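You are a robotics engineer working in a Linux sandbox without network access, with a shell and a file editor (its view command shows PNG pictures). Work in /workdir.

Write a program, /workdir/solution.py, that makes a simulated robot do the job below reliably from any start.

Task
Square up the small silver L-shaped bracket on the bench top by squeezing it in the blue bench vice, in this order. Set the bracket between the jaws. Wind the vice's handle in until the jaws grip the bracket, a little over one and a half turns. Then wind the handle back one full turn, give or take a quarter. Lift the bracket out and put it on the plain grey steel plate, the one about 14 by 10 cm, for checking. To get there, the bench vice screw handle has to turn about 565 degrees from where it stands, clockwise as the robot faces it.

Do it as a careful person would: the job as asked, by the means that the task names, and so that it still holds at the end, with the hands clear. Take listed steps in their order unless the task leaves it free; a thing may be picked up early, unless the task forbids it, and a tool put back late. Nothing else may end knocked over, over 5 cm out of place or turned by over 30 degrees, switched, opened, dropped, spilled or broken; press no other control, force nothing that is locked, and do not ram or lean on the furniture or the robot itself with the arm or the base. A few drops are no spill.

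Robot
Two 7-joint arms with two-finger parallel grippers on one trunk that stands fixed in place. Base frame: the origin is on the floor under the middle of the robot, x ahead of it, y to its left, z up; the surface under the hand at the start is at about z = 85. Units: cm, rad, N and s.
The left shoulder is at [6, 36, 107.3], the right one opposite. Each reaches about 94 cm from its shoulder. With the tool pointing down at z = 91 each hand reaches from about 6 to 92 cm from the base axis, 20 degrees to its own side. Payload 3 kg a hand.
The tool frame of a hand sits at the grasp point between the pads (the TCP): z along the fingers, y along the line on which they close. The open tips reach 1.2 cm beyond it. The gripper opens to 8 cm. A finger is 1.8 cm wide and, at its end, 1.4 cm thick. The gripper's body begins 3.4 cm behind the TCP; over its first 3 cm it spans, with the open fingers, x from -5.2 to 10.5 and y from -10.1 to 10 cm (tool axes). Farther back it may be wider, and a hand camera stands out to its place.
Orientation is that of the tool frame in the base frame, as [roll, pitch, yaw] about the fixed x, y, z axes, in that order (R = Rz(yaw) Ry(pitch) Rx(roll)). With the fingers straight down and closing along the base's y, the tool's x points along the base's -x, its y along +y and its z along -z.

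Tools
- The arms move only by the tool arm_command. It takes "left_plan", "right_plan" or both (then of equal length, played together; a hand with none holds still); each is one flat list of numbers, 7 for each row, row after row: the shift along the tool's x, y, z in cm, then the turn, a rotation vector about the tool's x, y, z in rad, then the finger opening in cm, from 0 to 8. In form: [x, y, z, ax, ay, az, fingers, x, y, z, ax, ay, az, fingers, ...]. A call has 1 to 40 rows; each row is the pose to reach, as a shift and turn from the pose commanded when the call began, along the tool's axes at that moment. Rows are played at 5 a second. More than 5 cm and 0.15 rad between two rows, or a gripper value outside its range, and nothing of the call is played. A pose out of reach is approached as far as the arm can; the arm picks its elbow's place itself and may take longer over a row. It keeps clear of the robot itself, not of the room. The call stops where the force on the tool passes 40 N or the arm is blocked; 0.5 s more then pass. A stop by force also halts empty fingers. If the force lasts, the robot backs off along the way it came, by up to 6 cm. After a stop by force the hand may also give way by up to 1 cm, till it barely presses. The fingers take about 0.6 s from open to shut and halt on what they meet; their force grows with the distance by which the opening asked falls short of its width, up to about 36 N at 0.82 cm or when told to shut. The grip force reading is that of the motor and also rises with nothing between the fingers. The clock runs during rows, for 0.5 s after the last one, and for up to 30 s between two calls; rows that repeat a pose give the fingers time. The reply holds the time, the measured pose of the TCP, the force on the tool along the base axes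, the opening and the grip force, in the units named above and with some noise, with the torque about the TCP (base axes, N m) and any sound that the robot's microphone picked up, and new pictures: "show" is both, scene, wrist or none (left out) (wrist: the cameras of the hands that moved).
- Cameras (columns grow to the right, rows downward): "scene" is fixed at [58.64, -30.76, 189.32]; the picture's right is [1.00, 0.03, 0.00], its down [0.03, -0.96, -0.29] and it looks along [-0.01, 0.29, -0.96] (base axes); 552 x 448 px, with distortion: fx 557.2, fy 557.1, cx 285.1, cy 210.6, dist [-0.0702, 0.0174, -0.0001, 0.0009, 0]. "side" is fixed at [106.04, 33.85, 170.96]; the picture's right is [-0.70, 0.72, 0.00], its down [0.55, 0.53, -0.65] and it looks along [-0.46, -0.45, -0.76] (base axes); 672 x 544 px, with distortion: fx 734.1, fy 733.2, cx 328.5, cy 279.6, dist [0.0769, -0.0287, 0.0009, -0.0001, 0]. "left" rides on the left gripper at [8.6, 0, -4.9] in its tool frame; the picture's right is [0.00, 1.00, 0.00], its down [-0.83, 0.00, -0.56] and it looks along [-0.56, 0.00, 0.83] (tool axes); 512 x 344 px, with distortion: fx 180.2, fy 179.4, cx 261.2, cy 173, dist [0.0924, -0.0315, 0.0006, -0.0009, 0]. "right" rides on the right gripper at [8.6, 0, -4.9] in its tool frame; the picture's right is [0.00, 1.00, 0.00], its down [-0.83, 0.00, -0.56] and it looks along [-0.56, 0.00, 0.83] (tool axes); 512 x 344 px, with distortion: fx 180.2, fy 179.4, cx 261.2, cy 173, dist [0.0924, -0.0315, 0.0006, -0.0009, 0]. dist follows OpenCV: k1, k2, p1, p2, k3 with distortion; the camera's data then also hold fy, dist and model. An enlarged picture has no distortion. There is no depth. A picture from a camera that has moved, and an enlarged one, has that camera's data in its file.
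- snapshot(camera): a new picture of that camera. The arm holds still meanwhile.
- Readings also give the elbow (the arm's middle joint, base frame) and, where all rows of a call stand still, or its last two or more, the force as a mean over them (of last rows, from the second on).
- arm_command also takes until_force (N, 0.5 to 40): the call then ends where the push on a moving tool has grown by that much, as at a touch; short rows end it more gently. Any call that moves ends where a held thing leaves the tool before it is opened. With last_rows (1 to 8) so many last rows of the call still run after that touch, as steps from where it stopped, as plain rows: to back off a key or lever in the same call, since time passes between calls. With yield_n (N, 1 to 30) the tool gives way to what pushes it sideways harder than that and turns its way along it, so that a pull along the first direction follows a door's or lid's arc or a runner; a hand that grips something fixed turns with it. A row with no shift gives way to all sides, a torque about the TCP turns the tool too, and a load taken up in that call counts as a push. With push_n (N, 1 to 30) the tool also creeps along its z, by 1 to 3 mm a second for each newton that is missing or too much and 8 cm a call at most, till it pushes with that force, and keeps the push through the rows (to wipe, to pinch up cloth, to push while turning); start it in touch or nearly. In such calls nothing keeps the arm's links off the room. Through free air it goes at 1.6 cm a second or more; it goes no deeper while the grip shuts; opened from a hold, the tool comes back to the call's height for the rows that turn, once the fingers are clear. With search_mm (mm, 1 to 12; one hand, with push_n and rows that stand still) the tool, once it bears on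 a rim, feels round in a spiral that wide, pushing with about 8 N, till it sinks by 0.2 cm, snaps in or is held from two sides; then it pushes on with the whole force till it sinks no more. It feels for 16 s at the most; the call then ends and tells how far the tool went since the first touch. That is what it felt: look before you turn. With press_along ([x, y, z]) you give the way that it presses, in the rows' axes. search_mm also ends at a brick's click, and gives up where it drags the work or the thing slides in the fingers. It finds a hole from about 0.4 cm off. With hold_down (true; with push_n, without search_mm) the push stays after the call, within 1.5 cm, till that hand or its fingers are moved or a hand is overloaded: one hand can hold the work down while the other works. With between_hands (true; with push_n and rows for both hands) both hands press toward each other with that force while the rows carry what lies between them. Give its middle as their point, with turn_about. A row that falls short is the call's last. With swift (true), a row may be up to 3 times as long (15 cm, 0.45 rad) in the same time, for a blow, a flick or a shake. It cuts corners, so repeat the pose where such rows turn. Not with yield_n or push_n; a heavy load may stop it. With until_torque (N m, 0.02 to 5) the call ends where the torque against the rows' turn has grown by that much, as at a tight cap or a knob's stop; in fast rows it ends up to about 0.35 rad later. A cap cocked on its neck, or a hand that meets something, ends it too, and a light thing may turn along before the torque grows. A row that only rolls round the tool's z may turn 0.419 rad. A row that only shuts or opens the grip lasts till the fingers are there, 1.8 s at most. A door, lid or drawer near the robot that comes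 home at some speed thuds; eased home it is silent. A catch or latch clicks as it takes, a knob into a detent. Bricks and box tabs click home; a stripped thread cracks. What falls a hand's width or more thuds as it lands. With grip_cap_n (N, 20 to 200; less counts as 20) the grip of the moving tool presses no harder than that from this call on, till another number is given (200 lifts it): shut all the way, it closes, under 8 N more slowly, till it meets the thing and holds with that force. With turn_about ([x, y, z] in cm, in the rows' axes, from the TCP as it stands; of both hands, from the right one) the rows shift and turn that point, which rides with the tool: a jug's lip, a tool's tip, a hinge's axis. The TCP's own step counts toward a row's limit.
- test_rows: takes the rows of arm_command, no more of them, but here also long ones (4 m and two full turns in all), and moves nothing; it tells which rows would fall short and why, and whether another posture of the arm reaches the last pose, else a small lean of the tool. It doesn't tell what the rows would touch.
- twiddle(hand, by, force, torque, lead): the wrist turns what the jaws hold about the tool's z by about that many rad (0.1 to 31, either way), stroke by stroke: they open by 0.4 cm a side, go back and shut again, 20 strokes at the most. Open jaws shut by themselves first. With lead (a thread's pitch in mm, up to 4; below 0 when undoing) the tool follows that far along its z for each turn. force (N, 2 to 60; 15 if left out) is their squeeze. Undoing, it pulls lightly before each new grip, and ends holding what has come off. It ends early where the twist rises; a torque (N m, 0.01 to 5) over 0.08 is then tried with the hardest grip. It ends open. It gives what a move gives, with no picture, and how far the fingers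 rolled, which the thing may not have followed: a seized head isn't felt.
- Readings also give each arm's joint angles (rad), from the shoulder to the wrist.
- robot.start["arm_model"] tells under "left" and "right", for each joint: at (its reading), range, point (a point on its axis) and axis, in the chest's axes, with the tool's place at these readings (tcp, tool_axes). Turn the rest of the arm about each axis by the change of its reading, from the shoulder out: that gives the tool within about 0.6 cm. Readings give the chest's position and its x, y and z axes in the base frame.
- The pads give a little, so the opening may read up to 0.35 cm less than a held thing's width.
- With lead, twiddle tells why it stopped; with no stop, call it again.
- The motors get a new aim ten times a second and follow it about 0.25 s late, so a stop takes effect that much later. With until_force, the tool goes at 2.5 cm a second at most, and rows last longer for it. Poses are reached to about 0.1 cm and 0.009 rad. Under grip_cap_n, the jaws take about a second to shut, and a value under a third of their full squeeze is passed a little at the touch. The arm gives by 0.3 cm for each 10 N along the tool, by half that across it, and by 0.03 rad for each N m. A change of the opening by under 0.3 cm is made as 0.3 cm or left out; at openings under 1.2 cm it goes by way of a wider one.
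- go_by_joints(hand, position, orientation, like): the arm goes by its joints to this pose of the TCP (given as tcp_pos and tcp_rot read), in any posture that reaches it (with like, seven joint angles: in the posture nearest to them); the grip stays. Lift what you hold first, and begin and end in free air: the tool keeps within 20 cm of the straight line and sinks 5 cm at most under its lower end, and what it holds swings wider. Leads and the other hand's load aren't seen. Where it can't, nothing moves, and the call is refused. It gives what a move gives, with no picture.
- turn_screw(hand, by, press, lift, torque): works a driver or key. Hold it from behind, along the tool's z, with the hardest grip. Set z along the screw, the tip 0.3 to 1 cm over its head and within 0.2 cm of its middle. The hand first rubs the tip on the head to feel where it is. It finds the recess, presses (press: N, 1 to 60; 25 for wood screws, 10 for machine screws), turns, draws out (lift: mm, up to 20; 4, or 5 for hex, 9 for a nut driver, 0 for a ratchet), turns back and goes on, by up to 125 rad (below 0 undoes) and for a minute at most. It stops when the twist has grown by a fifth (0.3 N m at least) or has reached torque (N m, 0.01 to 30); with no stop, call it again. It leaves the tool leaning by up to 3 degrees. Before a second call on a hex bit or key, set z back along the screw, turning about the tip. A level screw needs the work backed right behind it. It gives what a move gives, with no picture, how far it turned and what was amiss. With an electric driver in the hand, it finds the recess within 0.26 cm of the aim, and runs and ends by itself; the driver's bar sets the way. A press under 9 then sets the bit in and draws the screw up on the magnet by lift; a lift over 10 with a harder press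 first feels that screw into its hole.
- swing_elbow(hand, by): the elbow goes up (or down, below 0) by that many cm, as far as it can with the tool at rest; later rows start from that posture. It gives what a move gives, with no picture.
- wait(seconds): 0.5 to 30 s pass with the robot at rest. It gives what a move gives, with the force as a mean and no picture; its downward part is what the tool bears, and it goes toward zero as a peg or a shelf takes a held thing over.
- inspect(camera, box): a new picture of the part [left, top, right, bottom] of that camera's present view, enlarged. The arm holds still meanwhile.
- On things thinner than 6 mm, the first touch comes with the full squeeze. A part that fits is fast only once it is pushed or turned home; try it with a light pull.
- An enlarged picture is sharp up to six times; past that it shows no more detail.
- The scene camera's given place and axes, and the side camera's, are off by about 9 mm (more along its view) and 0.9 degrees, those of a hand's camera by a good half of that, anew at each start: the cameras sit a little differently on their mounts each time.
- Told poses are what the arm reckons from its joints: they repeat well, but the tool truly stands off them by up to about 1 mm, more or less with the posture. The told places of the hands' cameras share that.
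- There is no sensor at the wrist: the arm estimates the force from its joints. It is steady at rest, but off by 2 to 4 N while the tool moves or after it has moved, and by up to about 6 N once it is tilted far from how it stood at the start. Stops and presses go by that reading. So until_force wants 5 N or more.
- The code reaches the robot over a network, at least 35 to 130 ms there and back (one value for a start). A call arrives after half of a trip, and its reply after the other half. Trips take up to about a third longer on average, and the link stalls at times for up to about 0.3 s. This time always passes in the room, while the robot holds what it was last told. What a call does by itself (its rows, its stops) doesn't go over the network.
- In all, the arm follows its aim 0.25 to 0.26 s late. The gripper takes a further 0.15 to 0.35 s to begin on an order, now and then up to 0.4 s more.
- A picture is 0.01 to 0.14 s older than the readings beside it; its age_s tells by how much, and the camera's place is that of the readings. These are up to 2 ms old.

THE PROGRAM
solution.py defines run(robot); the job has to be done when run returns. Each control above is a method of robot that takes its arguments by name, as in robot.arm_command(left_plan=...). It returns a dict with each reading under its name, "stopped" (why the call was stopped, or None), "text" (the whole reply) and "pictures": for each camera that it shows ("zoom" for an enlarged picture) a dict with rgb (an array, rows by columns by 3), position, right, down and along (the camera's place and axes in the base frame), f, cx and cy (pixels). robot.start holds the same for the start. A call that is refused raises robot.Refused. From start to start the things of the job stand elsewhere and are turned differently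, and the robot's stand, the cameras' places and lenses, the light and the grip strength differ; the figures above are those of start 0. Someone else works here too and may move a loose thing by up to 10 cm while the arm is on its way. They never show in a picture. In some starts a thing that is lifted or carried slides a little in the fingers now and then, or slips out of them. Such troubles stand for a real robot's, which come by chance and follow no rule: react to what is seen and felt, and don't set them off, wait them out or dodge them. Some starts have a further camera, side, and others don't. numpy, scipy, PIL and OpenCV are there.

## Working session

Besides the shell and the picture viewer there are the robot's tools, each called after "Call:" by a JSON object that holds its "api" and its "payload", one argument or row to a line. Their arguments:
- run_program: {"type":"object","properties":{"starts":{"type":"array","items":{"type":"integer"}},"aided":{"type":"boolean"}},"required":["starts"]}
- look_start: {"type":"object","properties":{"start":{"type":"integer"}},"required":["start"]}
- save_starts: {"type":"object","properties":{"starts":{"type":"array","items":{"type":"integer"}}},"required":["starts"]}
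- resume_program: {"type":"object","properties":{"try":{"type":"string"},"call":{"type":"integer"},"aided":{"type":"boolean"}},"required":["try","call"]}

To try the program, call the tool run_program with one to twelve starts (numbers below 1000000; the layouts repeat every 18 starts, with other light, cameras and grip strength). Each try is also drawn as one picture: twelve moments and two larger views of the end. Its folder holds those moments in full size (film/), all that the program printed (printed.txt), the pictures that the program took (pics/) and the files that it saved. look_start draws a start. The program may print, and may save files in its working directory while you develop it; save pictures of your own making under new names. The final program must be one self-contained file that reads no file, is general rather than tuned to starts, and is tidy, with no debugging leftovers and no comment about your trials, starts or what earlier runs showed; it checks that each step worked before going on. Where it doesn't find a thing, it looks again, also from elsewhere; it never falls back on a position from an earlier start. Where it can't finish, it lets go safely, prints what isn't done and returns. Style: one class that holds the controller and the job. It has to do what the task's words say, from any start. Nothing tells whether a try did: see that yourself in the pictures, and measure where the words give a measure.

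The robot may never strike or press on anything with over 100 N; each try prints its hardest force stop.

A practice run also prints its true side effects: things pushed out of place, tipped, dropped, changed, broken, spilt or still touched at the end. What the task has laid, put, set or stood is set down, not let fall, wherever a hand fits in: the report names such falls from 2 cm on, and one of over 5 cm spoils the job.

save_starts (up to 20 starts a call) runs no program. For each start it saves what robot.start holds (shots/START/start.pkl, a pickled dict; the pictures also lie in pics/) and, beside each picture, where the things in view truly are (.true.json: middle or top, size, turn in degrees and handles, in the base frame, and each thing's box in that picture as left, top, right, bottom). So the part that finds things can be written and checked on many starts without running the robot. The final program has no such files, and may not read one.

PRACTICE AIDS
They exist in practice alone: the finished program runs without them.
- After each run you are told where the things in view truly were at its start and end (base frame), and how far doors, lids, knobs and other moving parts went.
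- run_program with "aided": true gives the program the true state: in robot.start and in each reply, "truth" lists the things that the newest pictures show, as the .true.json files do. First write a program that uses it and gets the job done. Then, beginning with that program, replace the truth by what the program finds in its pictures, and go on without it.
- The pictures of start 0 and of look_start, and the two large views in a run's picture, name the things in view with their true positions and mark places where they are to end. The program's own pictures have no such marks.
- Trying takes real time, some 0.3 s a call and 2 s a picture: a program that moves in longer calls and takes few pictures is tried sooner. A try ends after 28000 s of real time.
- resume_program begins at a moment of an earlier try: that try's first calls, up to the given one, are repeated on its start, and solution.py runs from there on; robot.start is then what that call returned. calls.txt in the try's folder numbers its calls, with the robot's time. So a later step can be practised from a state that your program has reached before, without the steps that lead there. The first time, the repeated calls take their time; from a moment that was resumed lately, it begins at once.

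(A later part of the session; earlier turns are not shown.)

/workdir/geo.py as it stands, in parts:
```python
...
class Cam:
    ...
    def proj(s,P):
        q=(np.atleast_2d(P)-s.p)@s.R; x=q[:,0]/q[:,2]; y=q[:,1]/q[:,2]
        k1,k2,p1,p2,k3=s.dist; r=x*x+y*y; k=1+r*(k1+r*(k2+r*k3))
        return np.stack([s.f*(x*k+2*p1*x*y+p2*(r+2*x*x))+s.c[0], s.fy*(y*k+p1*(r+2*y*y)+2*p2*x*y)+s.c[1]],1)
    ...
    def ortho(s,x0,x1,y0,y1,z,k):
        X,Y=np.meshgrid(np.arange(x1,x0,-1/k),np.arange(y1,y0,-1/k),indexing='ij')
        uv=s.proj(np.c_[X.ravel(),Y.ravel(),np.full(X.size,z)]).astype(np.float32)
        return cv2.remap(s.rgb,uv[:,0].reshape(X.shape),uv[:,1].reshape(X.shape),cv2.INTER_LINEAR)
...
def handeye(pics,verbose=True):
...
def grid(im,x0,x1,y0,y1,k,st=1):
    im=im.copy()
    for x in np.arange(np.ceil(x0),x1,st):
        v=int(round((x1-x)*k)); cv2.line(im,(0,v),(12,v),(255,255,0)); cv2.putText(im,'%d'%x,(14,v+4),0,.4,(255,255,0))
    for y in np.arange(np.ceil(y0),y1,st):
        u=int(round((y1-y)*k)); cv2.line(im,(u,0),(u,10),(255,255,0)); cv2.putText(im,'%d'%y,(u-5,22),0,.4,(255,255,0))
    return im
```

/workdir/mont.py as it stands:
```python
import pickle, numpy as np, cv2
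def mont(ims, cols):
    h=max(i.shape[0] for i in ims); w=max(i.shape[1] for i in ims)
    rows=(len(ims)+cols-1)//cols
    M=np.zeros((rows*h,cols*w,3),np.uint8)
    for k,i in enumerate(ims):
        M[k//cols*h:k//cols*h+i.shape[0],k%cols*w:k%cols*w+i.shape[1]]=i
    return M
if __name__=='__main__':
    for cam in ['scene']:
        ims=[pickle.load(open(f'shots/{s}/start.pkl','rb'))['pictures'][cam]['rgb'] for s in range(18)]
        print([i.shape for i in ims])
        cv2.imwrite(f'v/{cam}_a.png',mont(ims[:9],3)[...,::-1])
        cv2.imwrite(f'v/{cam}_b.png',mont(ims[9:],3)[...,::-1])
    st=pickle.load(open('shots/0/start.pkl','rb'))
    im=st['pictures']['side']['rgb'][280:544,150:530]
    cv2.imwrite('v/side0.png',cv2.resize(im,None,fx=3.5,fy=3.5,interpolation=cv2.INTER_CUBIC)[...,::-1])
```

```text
l 18.2 [77.99, 14.91, 106.97] e [-0.01 -0.09 -0.03] [-0.001 -0.    -0.003] F [-1.2, 2.0, -0.7] T [-0.21, -0.2, -0.09] gap 8.0 0.0 [-0.5  0.6  1.   1.6 -1.   0.8 -2.3]  
l 20.1 [77.97, 15.04, 107.0] e [-0.03  0.04  0.  ] [ 0.002  0.005 -0.002] F [-0.8, -0.1, -1.3] T [-0.03, -0.05, 0.13] gap 8.0 0.0 [-0.3  0.9  1.   1.1 -0.7  1.4 -2.6]  
l 22.6 [54.97, 35.97, 115.86] e [-0.03 -0.03 -0.14] [-0.004 -0.007  0.001] F [0.3, 0.2, -1.1] T [0.02, 0.16, 0.0] gap 8.0 0.0 [-1.9  0.7  2.2  2.2 -0.6  1.2 -2.7]  
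r 26.4 [61.91, -22.07, 112.02] e [-0.09 -0.07  0.02] [ 0.001  0.001 -0.   ] F [-0.7, -0.2, 1.0] T [-0.03, -0.15, 0.02] gap 8.0 0.0 [ 0.2  0.1  0.   1.9 -0.   1.2 -1. ]  
r 29.1 [66.0, -14.04, 110.05] e [ 0.   -0.04  0.05] [-0.  0. -0.] F [-0.5, 0.3, 0.0] T [-0.23, -0.16, -0.1] gap 8.0 0.1 [ 0.3  0.2  0.1  1.7 -0.4  1.2 -1.6]  
r 31.8 [69.98, -13.92, 110.0] e [-0.02  0.08  0.  ] [-0.004 -0.002 -0.002] F [0.1, -0.5, 1.6] T [-0.26, -0.04, -0.12] gap 8.0 0.0 [ 0.1  0.4  0.3  1.5 -0.1  1.3 -2.7]  
r 33.9 [72.01, -14.09, 110.02] e [ 0.01 -0.09  0.02] [ 0.001 -0.     0.001] F [1.4, -0.4, 1.8] T [0.07, 0.22, 0.08] gap 8.0 0.0 [ 0.2  0.2  0.2  1.9 -0.5  0.5 -2.4]  
r 37.4 [67.97, -21.98, 111.99] e [-0.03  0.02 -0.01] [ 0.004 -0.004  0.   ] F [-0.3, -0.3, 0.0] T [0.03, 0.06, 0.1] gap 8.0 0.0 [-1.2  0.7  1.6  2.  -0.7  0.8 -3.1]

start 8: the program ran to its end; ended at 79 s after 59 calls; force stops 0; side effects: none; picture: runs/006_start8/film.png
truly, at the start (base frame, cm): rough bracket middle [80.0, -6.0, 87.0], turned 90.0 degrees; bench vice top [74.7, 15.0, 95.3], turned -90.0 degrees; bench vice screw handle middle [51.9, 15.0, 97.3], turned to -0.0 degrees (shut 0.0, open 360.0); bright steel plate middle [79.0, -21.0, 85.6], turned -180.0 degrees; bench vice jaw middle [69.4, 15.0, 94.7], slid to -0.0 (shut 1.1, open -5.0); sanding block middle [60.0, -35.0, 86.5], turned 90.0 degrees
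truly, at the end (base frame, cm): rough bracket middle [78.9, -21.1, 88.2], turned 89.0 degrees; bench vice top [74.7, 15.0, 95.3], turned -90.0 degrees; bench vice screw handle middle [51.9, 15.0, 97.3], turned to -0.0 degrees (shut 0.0, open 360.0); bright steel plate middle [79.0, -21.0, 85.6], turned -180.0 degrees; rusty shaft middle [75.0, -38.0, 86.1], turned 90.0 degrees; sanding block middle [60.0, -35.0, 86.5], turned 90.0 degrees; oily gear middle [92.0, -32.5, 86.2], turned 99.0 degrees; rusty flange middle [93.0, -9.0, 86.2], turned 90.0 degrees; oily gear middle [92.0, -40.0, 86.2], turned 90.0 degrees; bench vice jaw middle [69.4, 15.0, 94.7], slid to -0.0 (shut 1.1, open -5.0); ultrasonic bath start button middle [106.6, -16.0, 90.0], slid to -0.0 (shut 0.0, open 0.4); ultrasonic bath timer dial middle [106.1, -6.0, 90.5], turned to 0.0 degrees (shut 0.0, open 60.0); spring centre punch middle [82.0, -54.7, 85.8], turned 95.0 degrees; oilstone middle [75.0, -57.0, 86.0], turned 86.0 degrees; ultrasonic bath lid middle [116.5, -13.0, 99.4], turned to -0.0 degrees (shut 0.0, open 105.0)
truly, parts that move: bench vice screw handle turns from 0 (shut) to 360 (open) degrees: -0 at the start, -0 to -0 on the way, -0 at the end; bench vice jaw slides from 11 (shut) to -50 (open) mm: -0 at the start, -0 to -0 on the way, -0 at the end; ultrasonic bath timer dial turns from 0 (shut) to 60 (open) degrees: 0 at the start, 0 to 0 on the way, 0 at the end; ultrasonic bath start button slides from 0 (shut) to 4 (open) mm: -0 at the start, -0 to -0 on the way, -0 at the end; ultrasonic bath lid turns from 0 (shut) to 105 (open) degrees: -0 at the start, -0 to -0 on the way, -0 at the end
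 57.3 [73.18, 14.85, 98.04] e [0.   0.   0.01] [-0.    -0.002  0.   ] F [0.0, 0.3, -0.6] T [0.03, 0.14, -0.05] gap 8.0 0.0 [ 0.3  1.   0.7  1.  -1.1  1.  -2. ]  
   T [74.7, 14.8, 97.3] 90.0 0 rel [ 1.52 -0.05 -0.74]
r 58.8 [70.04, 14.9, 105.02] e [0.04 0.05 0.02] [-0.    -0.002  0.   ] F [-0.2, 0.1, -1.6] T [0.02, 0.25, -0.07] gap 8.0 0.0 [ 0.3  0.8  0.7  1.2 -1.   1.1 -2. ]  
   T [74.7, 14.8, 97.3] 90.0 0 rel [ 4.66 -0.1  -7.72]
r 60.0 [73.11, 14.79, 101.1] e [-0.07 -0.06  0.07] [-0.005  0.005  0.   ] F [0.1, 2.4, 0.7] T [-0.13, 0.14, -0.05] gap 8.0 0.1 [ 0.3  1.   0.7  1.  -1.   1.  -2. ]  
r 61.8 [73.26, 14.85, 97.9] e [ 0.08  0.   -0.13] [ 0.006  0.003 -0.001] F [-0.8, 1.2, -1.4] T [-0.09, 0.14, -0.06] gap 8.0 0.1 [ 0.3  1.   0.7  1.  -1.1  1.  -2. ]  
r 63.5 [73.24, 14.87, 98.05] e [0.06 0.02 0.02] [-0.002 -0.002 -0.   ] F [0.0, 1.1, -1.5] T [0.05, 0.12, -0.14] gap 6.0 41.9 [ 0.3  1.   0.7  1.  -1.1  1.  -2. ]  
r 64.8 [73.07, 14.88, 101.1] e [-0.11  0.03  0.07] [ 0.004 -0.003  0.   ] F [0.1, 0.5, -2.8] T [0.12, 0.05, -0.03] gap 6.0 42.4 [ 0.3  1.   0.7  1.  -1.   1.  -2. ]  
   T [74.5, 14.8, 100.3] 90.0 0 rel [ 1.43 -0.08 -0.8 ]
r 68.3 [73.25, -6.04, 101.07] e [ 0.05 -0.04  0.07] [-0.003  0.004  0.002] F [-0.5, 1.3, -2.6] T [-0.02, 0.01, -0.13] gap 6.0 42.0 [-0.2  0.6  0.8  1.7 -1.   0.7 -2.1]  
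   T [74.7, -6.1, 100.3] 90.0 0 rel [ 1.45 -0.06 -0.77]
r 71.3 [74.98, -20.97, 94.98] e [-0.02  0.03 -0.02] [-0.003  0.004  0.002] F [0.5, 1.2, -2.5] T [-0.03, 0.23, -0.11] gap 6.0 41.9 [-0.4  0.6  0.7  1.9 -1.1  0.5 -2.2]  
   T [76.4, -21.1, 94.2] 90.0 1 rel [ 1.42 -0.13 -0.78]
[ 79.  -21.   85.6]
r 72.9 [77.47, -21.0, 90.62] e [-0.03  0.    0.02] [ 0.001 -0.001  0.001] F [-1.3, 1.5, -1.9] T [0.05, 0.14, -0.01] gap 6.0 41.7 [-0.4  0.7  0.6  1.8 -1.2  0.4 -2.1]  
r 75.3 [77.57, -20.94, 88.93] e [0.07 0.06 1.33] [ 0.001 -0.003  0.001] F [0.4, 1.1, -1.2] T [0.05, 0.18, -0.05] gap 6.0 42.1 [-0.4  0.8  0.6  1.7 -1.2  0.4 -2.1] stopped in row 9 (right hand): the force on the tool changed by as much as was asked; the commanded pose now lies on the row's line, as far along as the tool got 
r 76.7 [77.54, -21.05, 88.91] e [-0.03 -0.11 -0.02] [ 0.     0.    -0.009] F [-0.8, 1.4, -1.4] T [-0.06, 0.16, -0.07] gap 8.0 0.0 [-0.4  0.8  0.6  1.7 -1.2  0.4 -2.1]  
r 78.5 [73.99, -20.92, 97.6] e [-0.01  0.08  0.  ] [0. 0. 0.] F [0.0, 0.8, -1.5] T [-0.1, 0.01, -0.09] gap 8.0 0.0 [-0.5  0.5  0.7  1.9 -1.   0.5 -2.2]  
   T [78.9, -21.1, 88.2] 89.0 0 rel [ 4.91 -0.18 -9.4 ]

start 9: the program ran to its end; ended at 48 s after 37 calls; force stops 0; side effects: none; picture: runs/006_start9/film.png
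truly, at the start (base frame, cm): rough bracket middle [85.0, -11.0, 87.0], turned 90.0 degrees; bench vice top [79.7, 10.0, 95.3], turned -90.0 degrees; bench vice screw handle middle [56.9, 10.0, 97.3], turned to -0.0 degrees (shut 0.0, open 360.0); bright steel plate middle [84.0, -26.0, 85.6], turned 180.0 degrees; bench vice jaw middle [74.4, 10.0, 94.7], slid to -0.0 (shut 1.1, open -5.0); sanding block middle [65.0, -40.0, 86.5], turned 90.0 degrees
truly, at the end (base frame, cm): rough bracket middle [84.7, -11.0, 87.0], turned 89.0 degrees; bench vice top [79.7, 10.0, 95.3], turned -90.0 degrees; bench vice screw handle middle [56.9, 10.0, 97.3], turned to -0.0 degrees (shut 0.0, open 360.0); bright steel plate middle [84.0, -26.0, 85.6], turned 180.0 degrees; rusty flange middle [98.0, -14.0, 86.2], turned 90.0 degrees; bench vice jaw middle [74.4, 10.0, 94.7], slid to -0.0 (shut 1.1, open -5.0); ultrasonic bath timer dial middle [111.1, -11.0, 90.5], turned to 0.0 degrees (shut 0.0, open 60.0); ultrasonic bath start button middle [111.5, -21.0, 90.0], slid to -0.0 (shut 0.0, open 0.4); oily gear middle [97.0, -37.5, 86.2], turned 99.0 degrees; rusty shaft middle [80.0, -43.0, 86.1], turned 90.0 degrees; sanding block middle [65.0, -40.0, 86.5], turned 90.0 degrees; oily gear middle [97.0, -45.0, 86.2], turned 90.0 degrees; ultrasonic bath lid middle [121.5, -18.0, 99.4], turned to -0.0 degrees (shut 0.0, open 105.0); blue rag middle [119.7, 14.2, 85.1], its own corners [[131.0, 5.3, 85.1], [128.8, 24.9, 85.1], [109.1, 22.8, 85.2], [111.3, 3.2, 85.2]], 100% lying open
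truly, parts that move: bench vice screw handle turns from 0 (shut) to 360 (open) degrees: -0 at the start, -0 to -0 on the way, -0 at the end; bench vice jaw slides from 11 (shut) to -50 (open) mm: -0 at the start, -0 to -0 on the way, -0 at the end; ultrasonic bath timer dial turns from 0 (shut) to 60 (open) degrees: 0 at the start, 0 to 0 on the way, 0 at the end; ultrasonic bath start button slides from 0 (shut) to 4 (open) mm: -0 at the start, -0 to -0 on the way, -0 at the end; ultrasonic bath lid turns from 0 (shut) to 105 (open) degrees: -0 at the start, -0 to -0 on the way, -0 at the end
.8]  
r 34.1 [72.03, -13.99, 110.02] e [0.03 0.01 0.02] [-0.004  0.006  0.   ] F [0.7, -3.2, -0.9] T [0.23, 0.11, 0.36] gap 8.0 0.0 [ 0.2  0.2  0.1  1.9 -0.5  0.5 -2.4]  
r 37.5 [67.97, -22.0, 111.94] e [-0.03  0.   -0.06] [-0.001 -0.001 -0.006] F [1.1, -1.6, -1.0] T [0.22, 0.14, 0.2] gap 8.0 0.1 [-1.2  0.6  1.6  2.  -0.6  0.8 -3.1]  
   T [85.0, -11.0, 87.0] 90.0 0 rel [ 17.03  11.   -24.94]
r 40.0 [79.93, -10.86, 96.8] e [-0.07  0.14  0.  ] [ 0.001 -0.     0.003] F [2.6, -2.4, -0.6] T [0.39, 0.36, 0.28] gap 8.0 0.1 [-0.2  0.8  0.7  1.5 -1.1  0.7 -2.2]  
   T [85.0, -11.0, 87.0] 90.0 0 rel [ 5.07 -0.14 -9.8 ]
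r 41.3 [82.57, -10.99, 91.91] e [0.07 0.01 0.11] [ 0.001 -0.     0.003] F [1.0, -2.4, -0.6] T [0.33, 0.11, 0.15] gap 8.0 0.0 [-0.2  0.9  0.7  1.4 -1.1  0.7 -2.2]  
r 43.6 [83.46, -11.05, 87.79] e [-0.04 -0.05 -0.01] [ 0.001 -0.     0.003] F [2.6, -2.4, -0.7] T [0.23, 0.33, 0.28] gap 8.0 0.1 [-0.1  1.   0.6  1.3 -1.2  0.6 -2.2]  
   T [85.0, -11.0, 87.0] 90.0 0 rel [ 1.54  0.05 -0.79]
r 45.7 [83.52, -11.02, 87.76] e [ 0.02 -0.02 -0.04] [ 0.001 -0.    -0.004] F [1.3, -2.7, -0.8] T [0.27, 0.15, 0.15] gap 6.0 28.1 [-0.1  1.   0.6  1.3 -1.2  0.6 -2.2]  
   T [85.0, -11.0, 87.0] 90.0 0 rel [ 1.48  0.02 -0.76]
r 47.4 [83.47, -10.97, 90.81] e [-0.03  0.03  0.01] [ 0.001  0.002 -0.004] F [1.5, -2.8, -3.0] T [0.2, 0.16, 0.19] gap 3.81 0.1 [-0.1  1.   0.7  1.3 -1.1  0.7 -2.2] stopped in row 4 (right hand): the held thing left the tool; the commanded pose is now the measured one 
   T [84.7, -11.0, 87.0] 89.0 0 rel [ 1.23 -0.03 -3.81]
time_s: 47.4
left_tcp_pos: [54.85, 35.95, 116.04]
left_tcp_rot: [-3.14, -0.173, -0.002]
left_ft_force: [-0.3, 0.2, 0.2]
left_wrist_torque: [-0.05, 0.0, 0.15]
left_finger_gap: 8.0
left_gripper_force: 0.0
left_joint angles: [-1.918, 0.686, 2.159, 2.196, -0.648, 1.25, -2.653]
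left_elbow: [6.92, 53.8, 134.69]
right_tcp_pos: [83.47, -10.97, 90.81]
right_tcp_rot: [-3.14, -0.522, -0.005]
right_ft_force: [1.5, -2.8, -3.0]
right_wrist_torque: [0.2, 0.16, 0.19]
right_finger_gap: 3.81
right_gripper_force: 0.1
right_joint angles: [-0.148, 0.97, 0.665, 1.34, -1.121, 0.667, -2.185]
right_elbow: [36.2, -35.39, 119.81]
right joints allow a turn about the tool's z of: [5.236, -1.396]
chest position: [-0.02, -0.0, 107.31]
chest axes: [[1.0, 0.0, 0.0001], [0.0, 1.0, 0.0], [-0.0001, 0.0, 1.0]]
stopped in row 4 (right hand): the held thing left the tool; the commanded pose is now the measured one
   T [84.7, -11.0, 87.0] 89.0 0 rel [ 1.23 -0.03 -3.81]

start 10: the program ran to its end; ended at 36 s after 26 calls; force stops 0; side effects: none; picture: runs/006_start10/film.png
truly, at the start (base frame, cm): rough bracket middle [90.0, -6.0, 87.0], turned 90.0 degrees; bench vice top [84.7, 15.0, 95.3], turned -90.0 degrees; bench vice screw handle middle [61.9, 15.0, 97.3], turned to -0.0 degrees (shut 0.0, open 360.0); bright steel plate middle [89.0, -21.0, 85.6], turned 180.0 degrees; bench vice jaw middle [79.4, 15.0, 94.7], slid to -0.0 (shut 1.1, open -5.0); sanding block middle [70.0, -35.0, 86.5], turned 90.0 degrees
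truly, at the end (base frame, cm): rough bracket middle [90.0, -6.0, 87.0], turned 90.0 degrees; bench vice top [84.7, 15.0, 95.3], turned -90.0 degrees; bench vice screw handle middle [61.9, 15.0, 97.3], turned to -0.0 degrees (shut 0.0, open 360.0); bright steel plate middle [89.0, -21.0, 85.6], turned 180.0 degrees; sanding block middle [70.0, -35.0, 86.5], turned 90.0 degrees; rusty shaft middle [85.0, -38.0, 86.1], turned 90.0 degrees; bench vice jaw middle [79.4, 15.0, 94.7], slid to -0.0 (shut 1.1, open -5.0); oily gear middle [102.0, -32.5, 86.2], turned 99.0 degrees
truly, parts that move: bench vice screw handle turns from 0 (shut) to 360 (open) degrees: -0 at the start, -0 to -0 on the way, -0 at the end; bench vice jaw slides from 11 (shut) to -50 (open) mm: -0 at the start, -0 to -0 on the way, -0 at the end
r 1.6 [54.98, -30.0, 116.02] e [-0.02  0.    0.02] [0.003 0.    0.001] F [0.6, -0.3, 1.1] T [0.04, 0.07, -0.02] gap 8.0 0.2 [ 0.2 -0.2 -0.1  2.1 -0.   1.3  0.1]  
l 4.6 [62.0, 21.94, 112.0] e [ 0.   -0.06  0.  ] [-0.  0.  0.] F [1.7, -0.1, 0.1] T [-0.01, 0.11, 0.11] gap 8.0 0.0 [ 0.2  0.1  0.1  1.9 -0.   1.2 -1. ]  
l 7.2 [66.02, 13.96, 110.01] e [ 0.02 -0.04  0.01] [ 0.001 -0.002 -0.002] F [1.2, -0.9, -0.6] T [0.09, -0.01, 0.24] gap 8.0 0.1 [ 0.3  0.2  0.2  1.7 -0.4  1.2 -1.6]  
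l 9.8 [69.96, 14.09, 110.0] e [-0.04  0.09  0.  ] [-0.002 -0.002  0.002] F [0.5, -0.6, -0.6] T [-0.23, -0.11, 0.22] gap 8.0 0.0 [ 0.1  0.4  0.3  1.5 -0.1  1.3 -2.7]  
l 11.9 [72.02, 14.03, 110.01] e [0.02 0.03 0.01] [ 0.003  0.002 -0.001] F [-1.4, -2.9, -0.8] T [0.3, -0.35, 0.13] gap 8.0 0.0 [ 0.1  0.2  0.2  1.9 -0.5  0.5 -2.4]  
l 15.3 [67.96, 21.98, 111.96] e [-0.04 -0.02 -0.04] [-0.004 -0.003 -0.001] F [0.5, -1.7, -0.6] T [0.15, -0.06, 0.26] gap 8.0 0.1 [-1.2  0.7  1.6  2.  -0.8  0.9 -3.1]  
l 17.3 [78.0, 14.99, 106.98] e [ 0.   -0.01 -0.02] [0.001 0.002 0.002] F [0.8, -2.1, -0.7] T [0.28, -0.19, 0.41] gap 8.0 0.1 [-0.5  0.7  1.   1.6 -1.   0.8 -2.3]  
l 19.2 [77.97, 15.03, 106.94] e [-0.03  0.03 -0.06] [ 0.002  0.002 -0.001] F [1.3, -1.5, -1.5] T [0.05, -0.05, 0.2] gap 8.0 0.1 [-0.3  0.9  1.   1.1 -0.8  1.4 -2.5]  
l 22.0 [55.05, 35.92, 116.1] e [ 0.05 -0.08  0.1 ] [ 0.002  0.004 -0.003] F [-0.1, -1.5, 0.1] T [0.06, -0.05, 0.06] gap 8.0 0.1 [-1.9  0.7  2.1  2.2 -0.7  1.3 -2.6]  
r 25.0 [61.99, -21.95, 112.05] e [-0.01  0.05  0.05] [-0.001  0.002 -0.   ] F [0.3, -0.9, 1.6] T [0.02, 0.16, -0.02] gap 8.0 0.1 [ 0.3  0.1 -0.1  1.9  0.   1.2 -1. ]  
r 27.6 [66.03, -13.93, 110.01] e [0.03 0.07 0.01] [-0.003 -0.003  0.002] F [-0.1, -1.8, 3.5] T [0.22, 0.14, 0.03] gap 8.0 0.1 [ 0.4  0.2  0.1  1.7 -0.4  1.2 -1.6]  
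r 30.3 [70.01, -14.1, 110.02] e [ 0.01 -0.1   0.02] [ 0.007 -0.    -0.002] F [0.3, -1.0, 1.2] T [0.1, 0.16, -0.17] gap 8.0 0.1 [ 0.2  0.4  0.2  1.5 -0.1  1.3 -2.8]  
r 32.3 [71.99, -14.0, 109.99] e [-0.01  0.   -0.01] [-0.006 -0.002 -0.   ] F [-0.7, 0.0, 1.2] T [0.01, 0.22, -0.21] gap 8.0 0.1 [ 0.2  0.2  0.1  1.9 -0.5  0.5 -2.4]  
r 35.9 [68.0, -21.98, 111.98] e [ 0.    0.02 -0.02] [0.003 0.006 0.003] F [-0.6, 0.0, 0.7] T [0.1, 0.18, -0.21] gap 8.0 0.1 [-1.2  0.7  1.6  2.  -0.7  0.8 -3.1]

start 11: the program crashed; ended at 0 s after 1 calls; force stops 0; side effects: none; picture: runs/006_start11/film.png
truly, at the start (base frame, cm): rough bracket middle [85.0, -11.0, 87.0], turned 90.0 degrees; bench vice top [79.7, 10.0, 95.3], turned -90.0 degrees; bench vice screw handle middle [56.9, 10.0, 97.3], turned to -0.0 degrees (shut 0.0, open 360.0); bright steel plate middle [84.0, -26.0, 85.6], turned -180.0 degrees; bench vice jaw middle [74.4, 10.0, 94.7], slid to -0.0 (shut 1.1, open -5.0); sanding block middle [65.0, -40.0, 86.5], turned 90.0 degrees
truly, at the end (base frame, cm): rough bracket middle [85.0, -11.0, 87.0], turned 90.0 degrees; bench vice top [79.7, 10.0, 95.3], turned -90.0 degrees; bench vice screw handle middle [56.9, 10.0, 97.3], turned to -0.0 degrees (shut 0.0, open 360.0); bright steel plate middle [84.0, -26.0, 85.6], turned -180.0 degrees; bench vice jaw middle [74.4, 10.0, 94.7], slid to -0.0 (shut 1.1, open -5.0); sanding block middle [65.0, -40.0, 86.5], turned 90.0 degrees
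truly, parts that move: bench vice screw handle turns from 0 (shut) to 360 (open) degrees: -0 at the start, -0 to -0 on the way, -0 at the end; bench vice jaw slides from 11 (shut) to -50 (open) mm: -0 at the start, -0 to -0 on the way, -0 at the end
Traceback (most recent call last):
  File "solution.py", line 63, in run
    b.go('right',[55,-30,116])
    ~~~~^^^^^^^^^^^^^^^^^^^^^^
  File "solution.py", line 37, in go
    return s.path(h,[(p,R,g)]*(1+hold),**kw)
           ~~~~~~^^^^^^^^^^^^^^^^^^^^^^^^^^^
  File "solution.py", line 27, in path
    s.last=s.r.arm_command(**{h+'_plan':[float(v) for r in rows for v in r]},**kw)
           ~~~~~~~~~~~~~~~^^^^^^^^^^^^^^^^^^^^^^^^^^^^^^^^^^^^^^^^^^^^^^^^^^^^^^^^
Refused: 8.01 is not a number from 0 to 8
```

```bash
cd /workdir; cat > t3.py <<'E'
from geo import *
from mont import mont
ims=[]; D={}
for s in range(11):
    S=pickle.load(open(f'runs/006_start{s}/saved.pkl','rb'))
    for h in 'lr':
        d4=handeye([S[f'{h}c{k}'] for k in range(4)],False); d5=handeye([S[f'{h}c{k}'] for k in range(5)],False)
        D[s,h]=d5
        print(s,h,d5[:3].round(2),np.degrees(d5[3:]).round(2),'4 views:',(d4-d5)[:3].round(2),np.degrees(d4-d5)[3:].round(2))
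        c=Cam(S[h+'c3'],d5); V=[t for t in S['lv0']['truth'] if t['name']=='bench vice'][0]['top']; o=np.array(V)-[79.7,10,95.3]
        out=[]
        for p in ([85,10,96.5],[79,8,95.3],[92,0,85],[72,-8,85],[85.5,-11,86]):
            u,v=c.proj(o+p)[0].round().astype(int); m=c.rgb[v-1:v+2,u-1:u+2].reshape(-1,3).mean(0); out.append(m.round().astype(int).tolist())
        print('      ',out)
    ims.append(S['rc3']['rgb'])
pickle.dump(D,open('D6.pkl','wb'))
cv2.imwrite('v/a.png',mont(ims[:9],3)[...,::-1])
S=pickle.load(open(f'runs/006_start1/saved.pkl','rb')); d=D[1,'r']; box=(82,88,-15,-7)
ims=[grid(Cam(S[n],d).ortho(*box,z,60),*box,60) for z in (86,89) for n in ('pre0','at')]
cv2.imwrite('v/b.png',mont(ims,2)[...,::-1])
E
python3 t3.py
```

```text
0 l [ 0.31  0.81 -0.59] [ 0.02 -0.2  -0.41] 4 views: [0.61 1.12 0.41] [ 0.26 -0.13  0.05]
       [[96, 132, 173], [113, 117, 120], [93, 126, 166], [73, 148, 131], [140, 147, 152]]
0 r [ 0.44  0.49 -0.81] [-0.05  0.16 -0.42] 4 views: [1.31 0.98 0.76] [ 1.57 -1.66  0.08]
       [[89, 124, 168], [79, 82, 85], [52, 106, 93], [37, 89, 77], [136, 144, 151]]
1 l [ 0.07  0.38 -0.51] [ 0.35  0.22 -0.15] 4 views: [-0.58  0.17 -0.99] [-0.04  0.35  0.06]
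       [[104, 143, 186], [122, 128, 129], [102, 138, 181], [81, 164, 143], [157, 165, 169]]
1 r [-0.54 -0.04 -1.13] [0.18 0.11 0.02] 4 views: [0.04 0.06 0.2 ] [ 0.06 -0.08  0.19]
       [[105, 146, 191], [91, 94, 94], [62, 130, 111], [43, 102, 87], [154, 164, 168]]
2 l [ 0.06  0.76 -1.17] [ 1.07 -0.08  0.26] 4 views: [-0.99  0.17  0.51] [-1.53  2.78 -0.28]
       [[96, 131, 167], [93, 97, 98], [95, 129, 165], [76, 154, 131], [147, 155, 157]]
2 r [0.78 0.6  0.91] [ 0.77 -0.92  0.11] 4 views: [ 0.68 -0.   -1.06] [ 0.28 -0.52 -0.59]
       [[92, 120, 154], [79, 76, 74], [54, 109, 89], [37, 85, 70], [141, 141, 141]]
3 l [ 0.18  0.23 -0.26] [-0.13  0.18  0.42] 4 views: [1.05 2.11 0.38] [ 0.49 -0.35  0.15]
       [[89, 120, 155], [106, 108, 107], [88, 118, 152], [68, 137, 117], [126, 130, 131]]
3 r [ 0.17  0.82 -0.91] [ 0.33 -0.07 -0.38] 4 views: [ 0.72  0.05 -0.1 ] [ 0.24 -1.   -0.03]
       [[74, 106, 144], [56, 60, 63], [43, 96, 83], [29, 78, 66], [112, 123, 130]]
4 l [-0.27  0.5  -0.72] [ 1.84 -0.47  0.36] 4 views: [-4.72 -1.35 -2.97] [-4.22  7.15 -1.25]
       [[99, 135, 169], [127, 132, 129], [99, 133, 168], [78, 149, 128], [138, 144, 143]]
4 r [-0.46 -0.15 -1.19] [-0.45  0.91 -0.54] 4 views: [ 0.32 -0.07  0.23] [-0.03 -0.49  0.33]
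       [[109, 151, 190], [103, 104, 103], [66, 139, 113], [48, 112, 93], [164, 171, 171]]
5 l [-0.25 -0.21  1.11] [-1.21  1.19  0.78] 4 views: [-2.16 -0.84 -3.42] [-1.35  2.79  0.3 ]
       [[93, 131, 170], [138, 152, 157], [64, 114, 109], [31, 86, 75], [99, 107, 109]]
5 r [0.59 0.79 0.41] [ 1.21 -0.11 -0.56] 4 views: [-0.01  0.04  0.05] [-0.06 -0.1  -0.01]
       [[71, 103, 136], [4, 6, 10], [35, 79, 67], [32, 76, 65], [92, 98, 102]]
6 l [-0.12  0.06 -0.4 ] [-0.27  0.13 -0.06] 4 views: [-0.42  0.09 -0.29] [ 0.03  0.36 -0.43]
       [[101, 136, 176], [125, 128, 131], [102, 136, 176], [82, 161, 143], [154, 159, 164]]
6 r [0.63 0.56 0.37] [ 0.13 -0.3   0.11] 4 views: [-0.37 -0.26 -0.06] [-0.37  0.53  0.08]
       [[94, 129, 171], [60, 63, 66], [53, 116, 99], [38, 92, 79], [142, 151, 157]]
7 l [-0.19 -0.2  -1.32] [-0.38 -0.1   0.29] 4 views: [0.4  0.82 0.93] [ 0.14  0.08 -0.22]
       [[86, 110, 138], [92, 88, 85], [83, 106, 135], [72, 138, 114], [133, 131, 129]]
7 r [-0.03 -0.32 -0.17] [-0.4   0.23  0.03] 4 views: [ 0.01 -0.02  0.  ] [-0.03 -0.03  0.02]
       [[90, 118, 155], [84, 84, 84], [55, 114, 95], [40, 95, 80], [128, 130, 132]]
8 l [ 0.09  0.16 -0.56] [-0.09  0.46 -0.32] 4 views: [0.54 0.69 0.31] [ 0.36 -0.34 -0.09]
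       [[89, 121, 160], [110, 115, 118], [66, 127, 109], [113, 186, 169], [153, 162, 166]]
8 r [ 0.15  0.5  -0.17] [ 0.08  0.3  -0.44] 4 views: [ 0.42  0.56 -0.51] [ 0.76 -0.48 -0.63]
       [[85, 115, 149], [73, 72, 70], [51, 105, 86], [39, 93, 77], [108, 110, 109]]
9 l [ 0.23 -0.16 -0.92] [ 0.06 -0.28  0.34] 4 views: [-0.24  0.48 -0.12] [ 0.07  0.31 -0.94]
       [[110, 148, 187], [143, 145, 143], [109, 145, 181], [90, 173, 148], [169, 176, 174]]
9 r [-0.24  0.28 -1.25] [ 1.04  0.64 -1.39] 4 views: [ 0.61 -0.24 -0.49] [-0.23 -0.91 -0.05]
       [[89, 118, 149], [24, 25, 26], [53, 105, 85], [36, 87, 70], [139, 140, 140]]
10 l [-0.12  0.15  0.86] [ 0.17 -0.42 -0.03] 4 views: [0.06 0.17 0.1 ] [ 0.04  0.08 -0.1 ]
       [[108, 145, 185], [117, 117, 116], [108, 144, 186], [92, 181, 156], [162, 167, 169]]
10 r [-0.14 -0.27  0.52] [ 0.19 -0.31  0.47] 4 views: [-0.01 -0.02  0.04] [-0.01  0.    0.06]
       [[94, 135, 173], [84, 91, 91], [50, 113, 95], [36, 96, 81], [100, 112, 115]]
```

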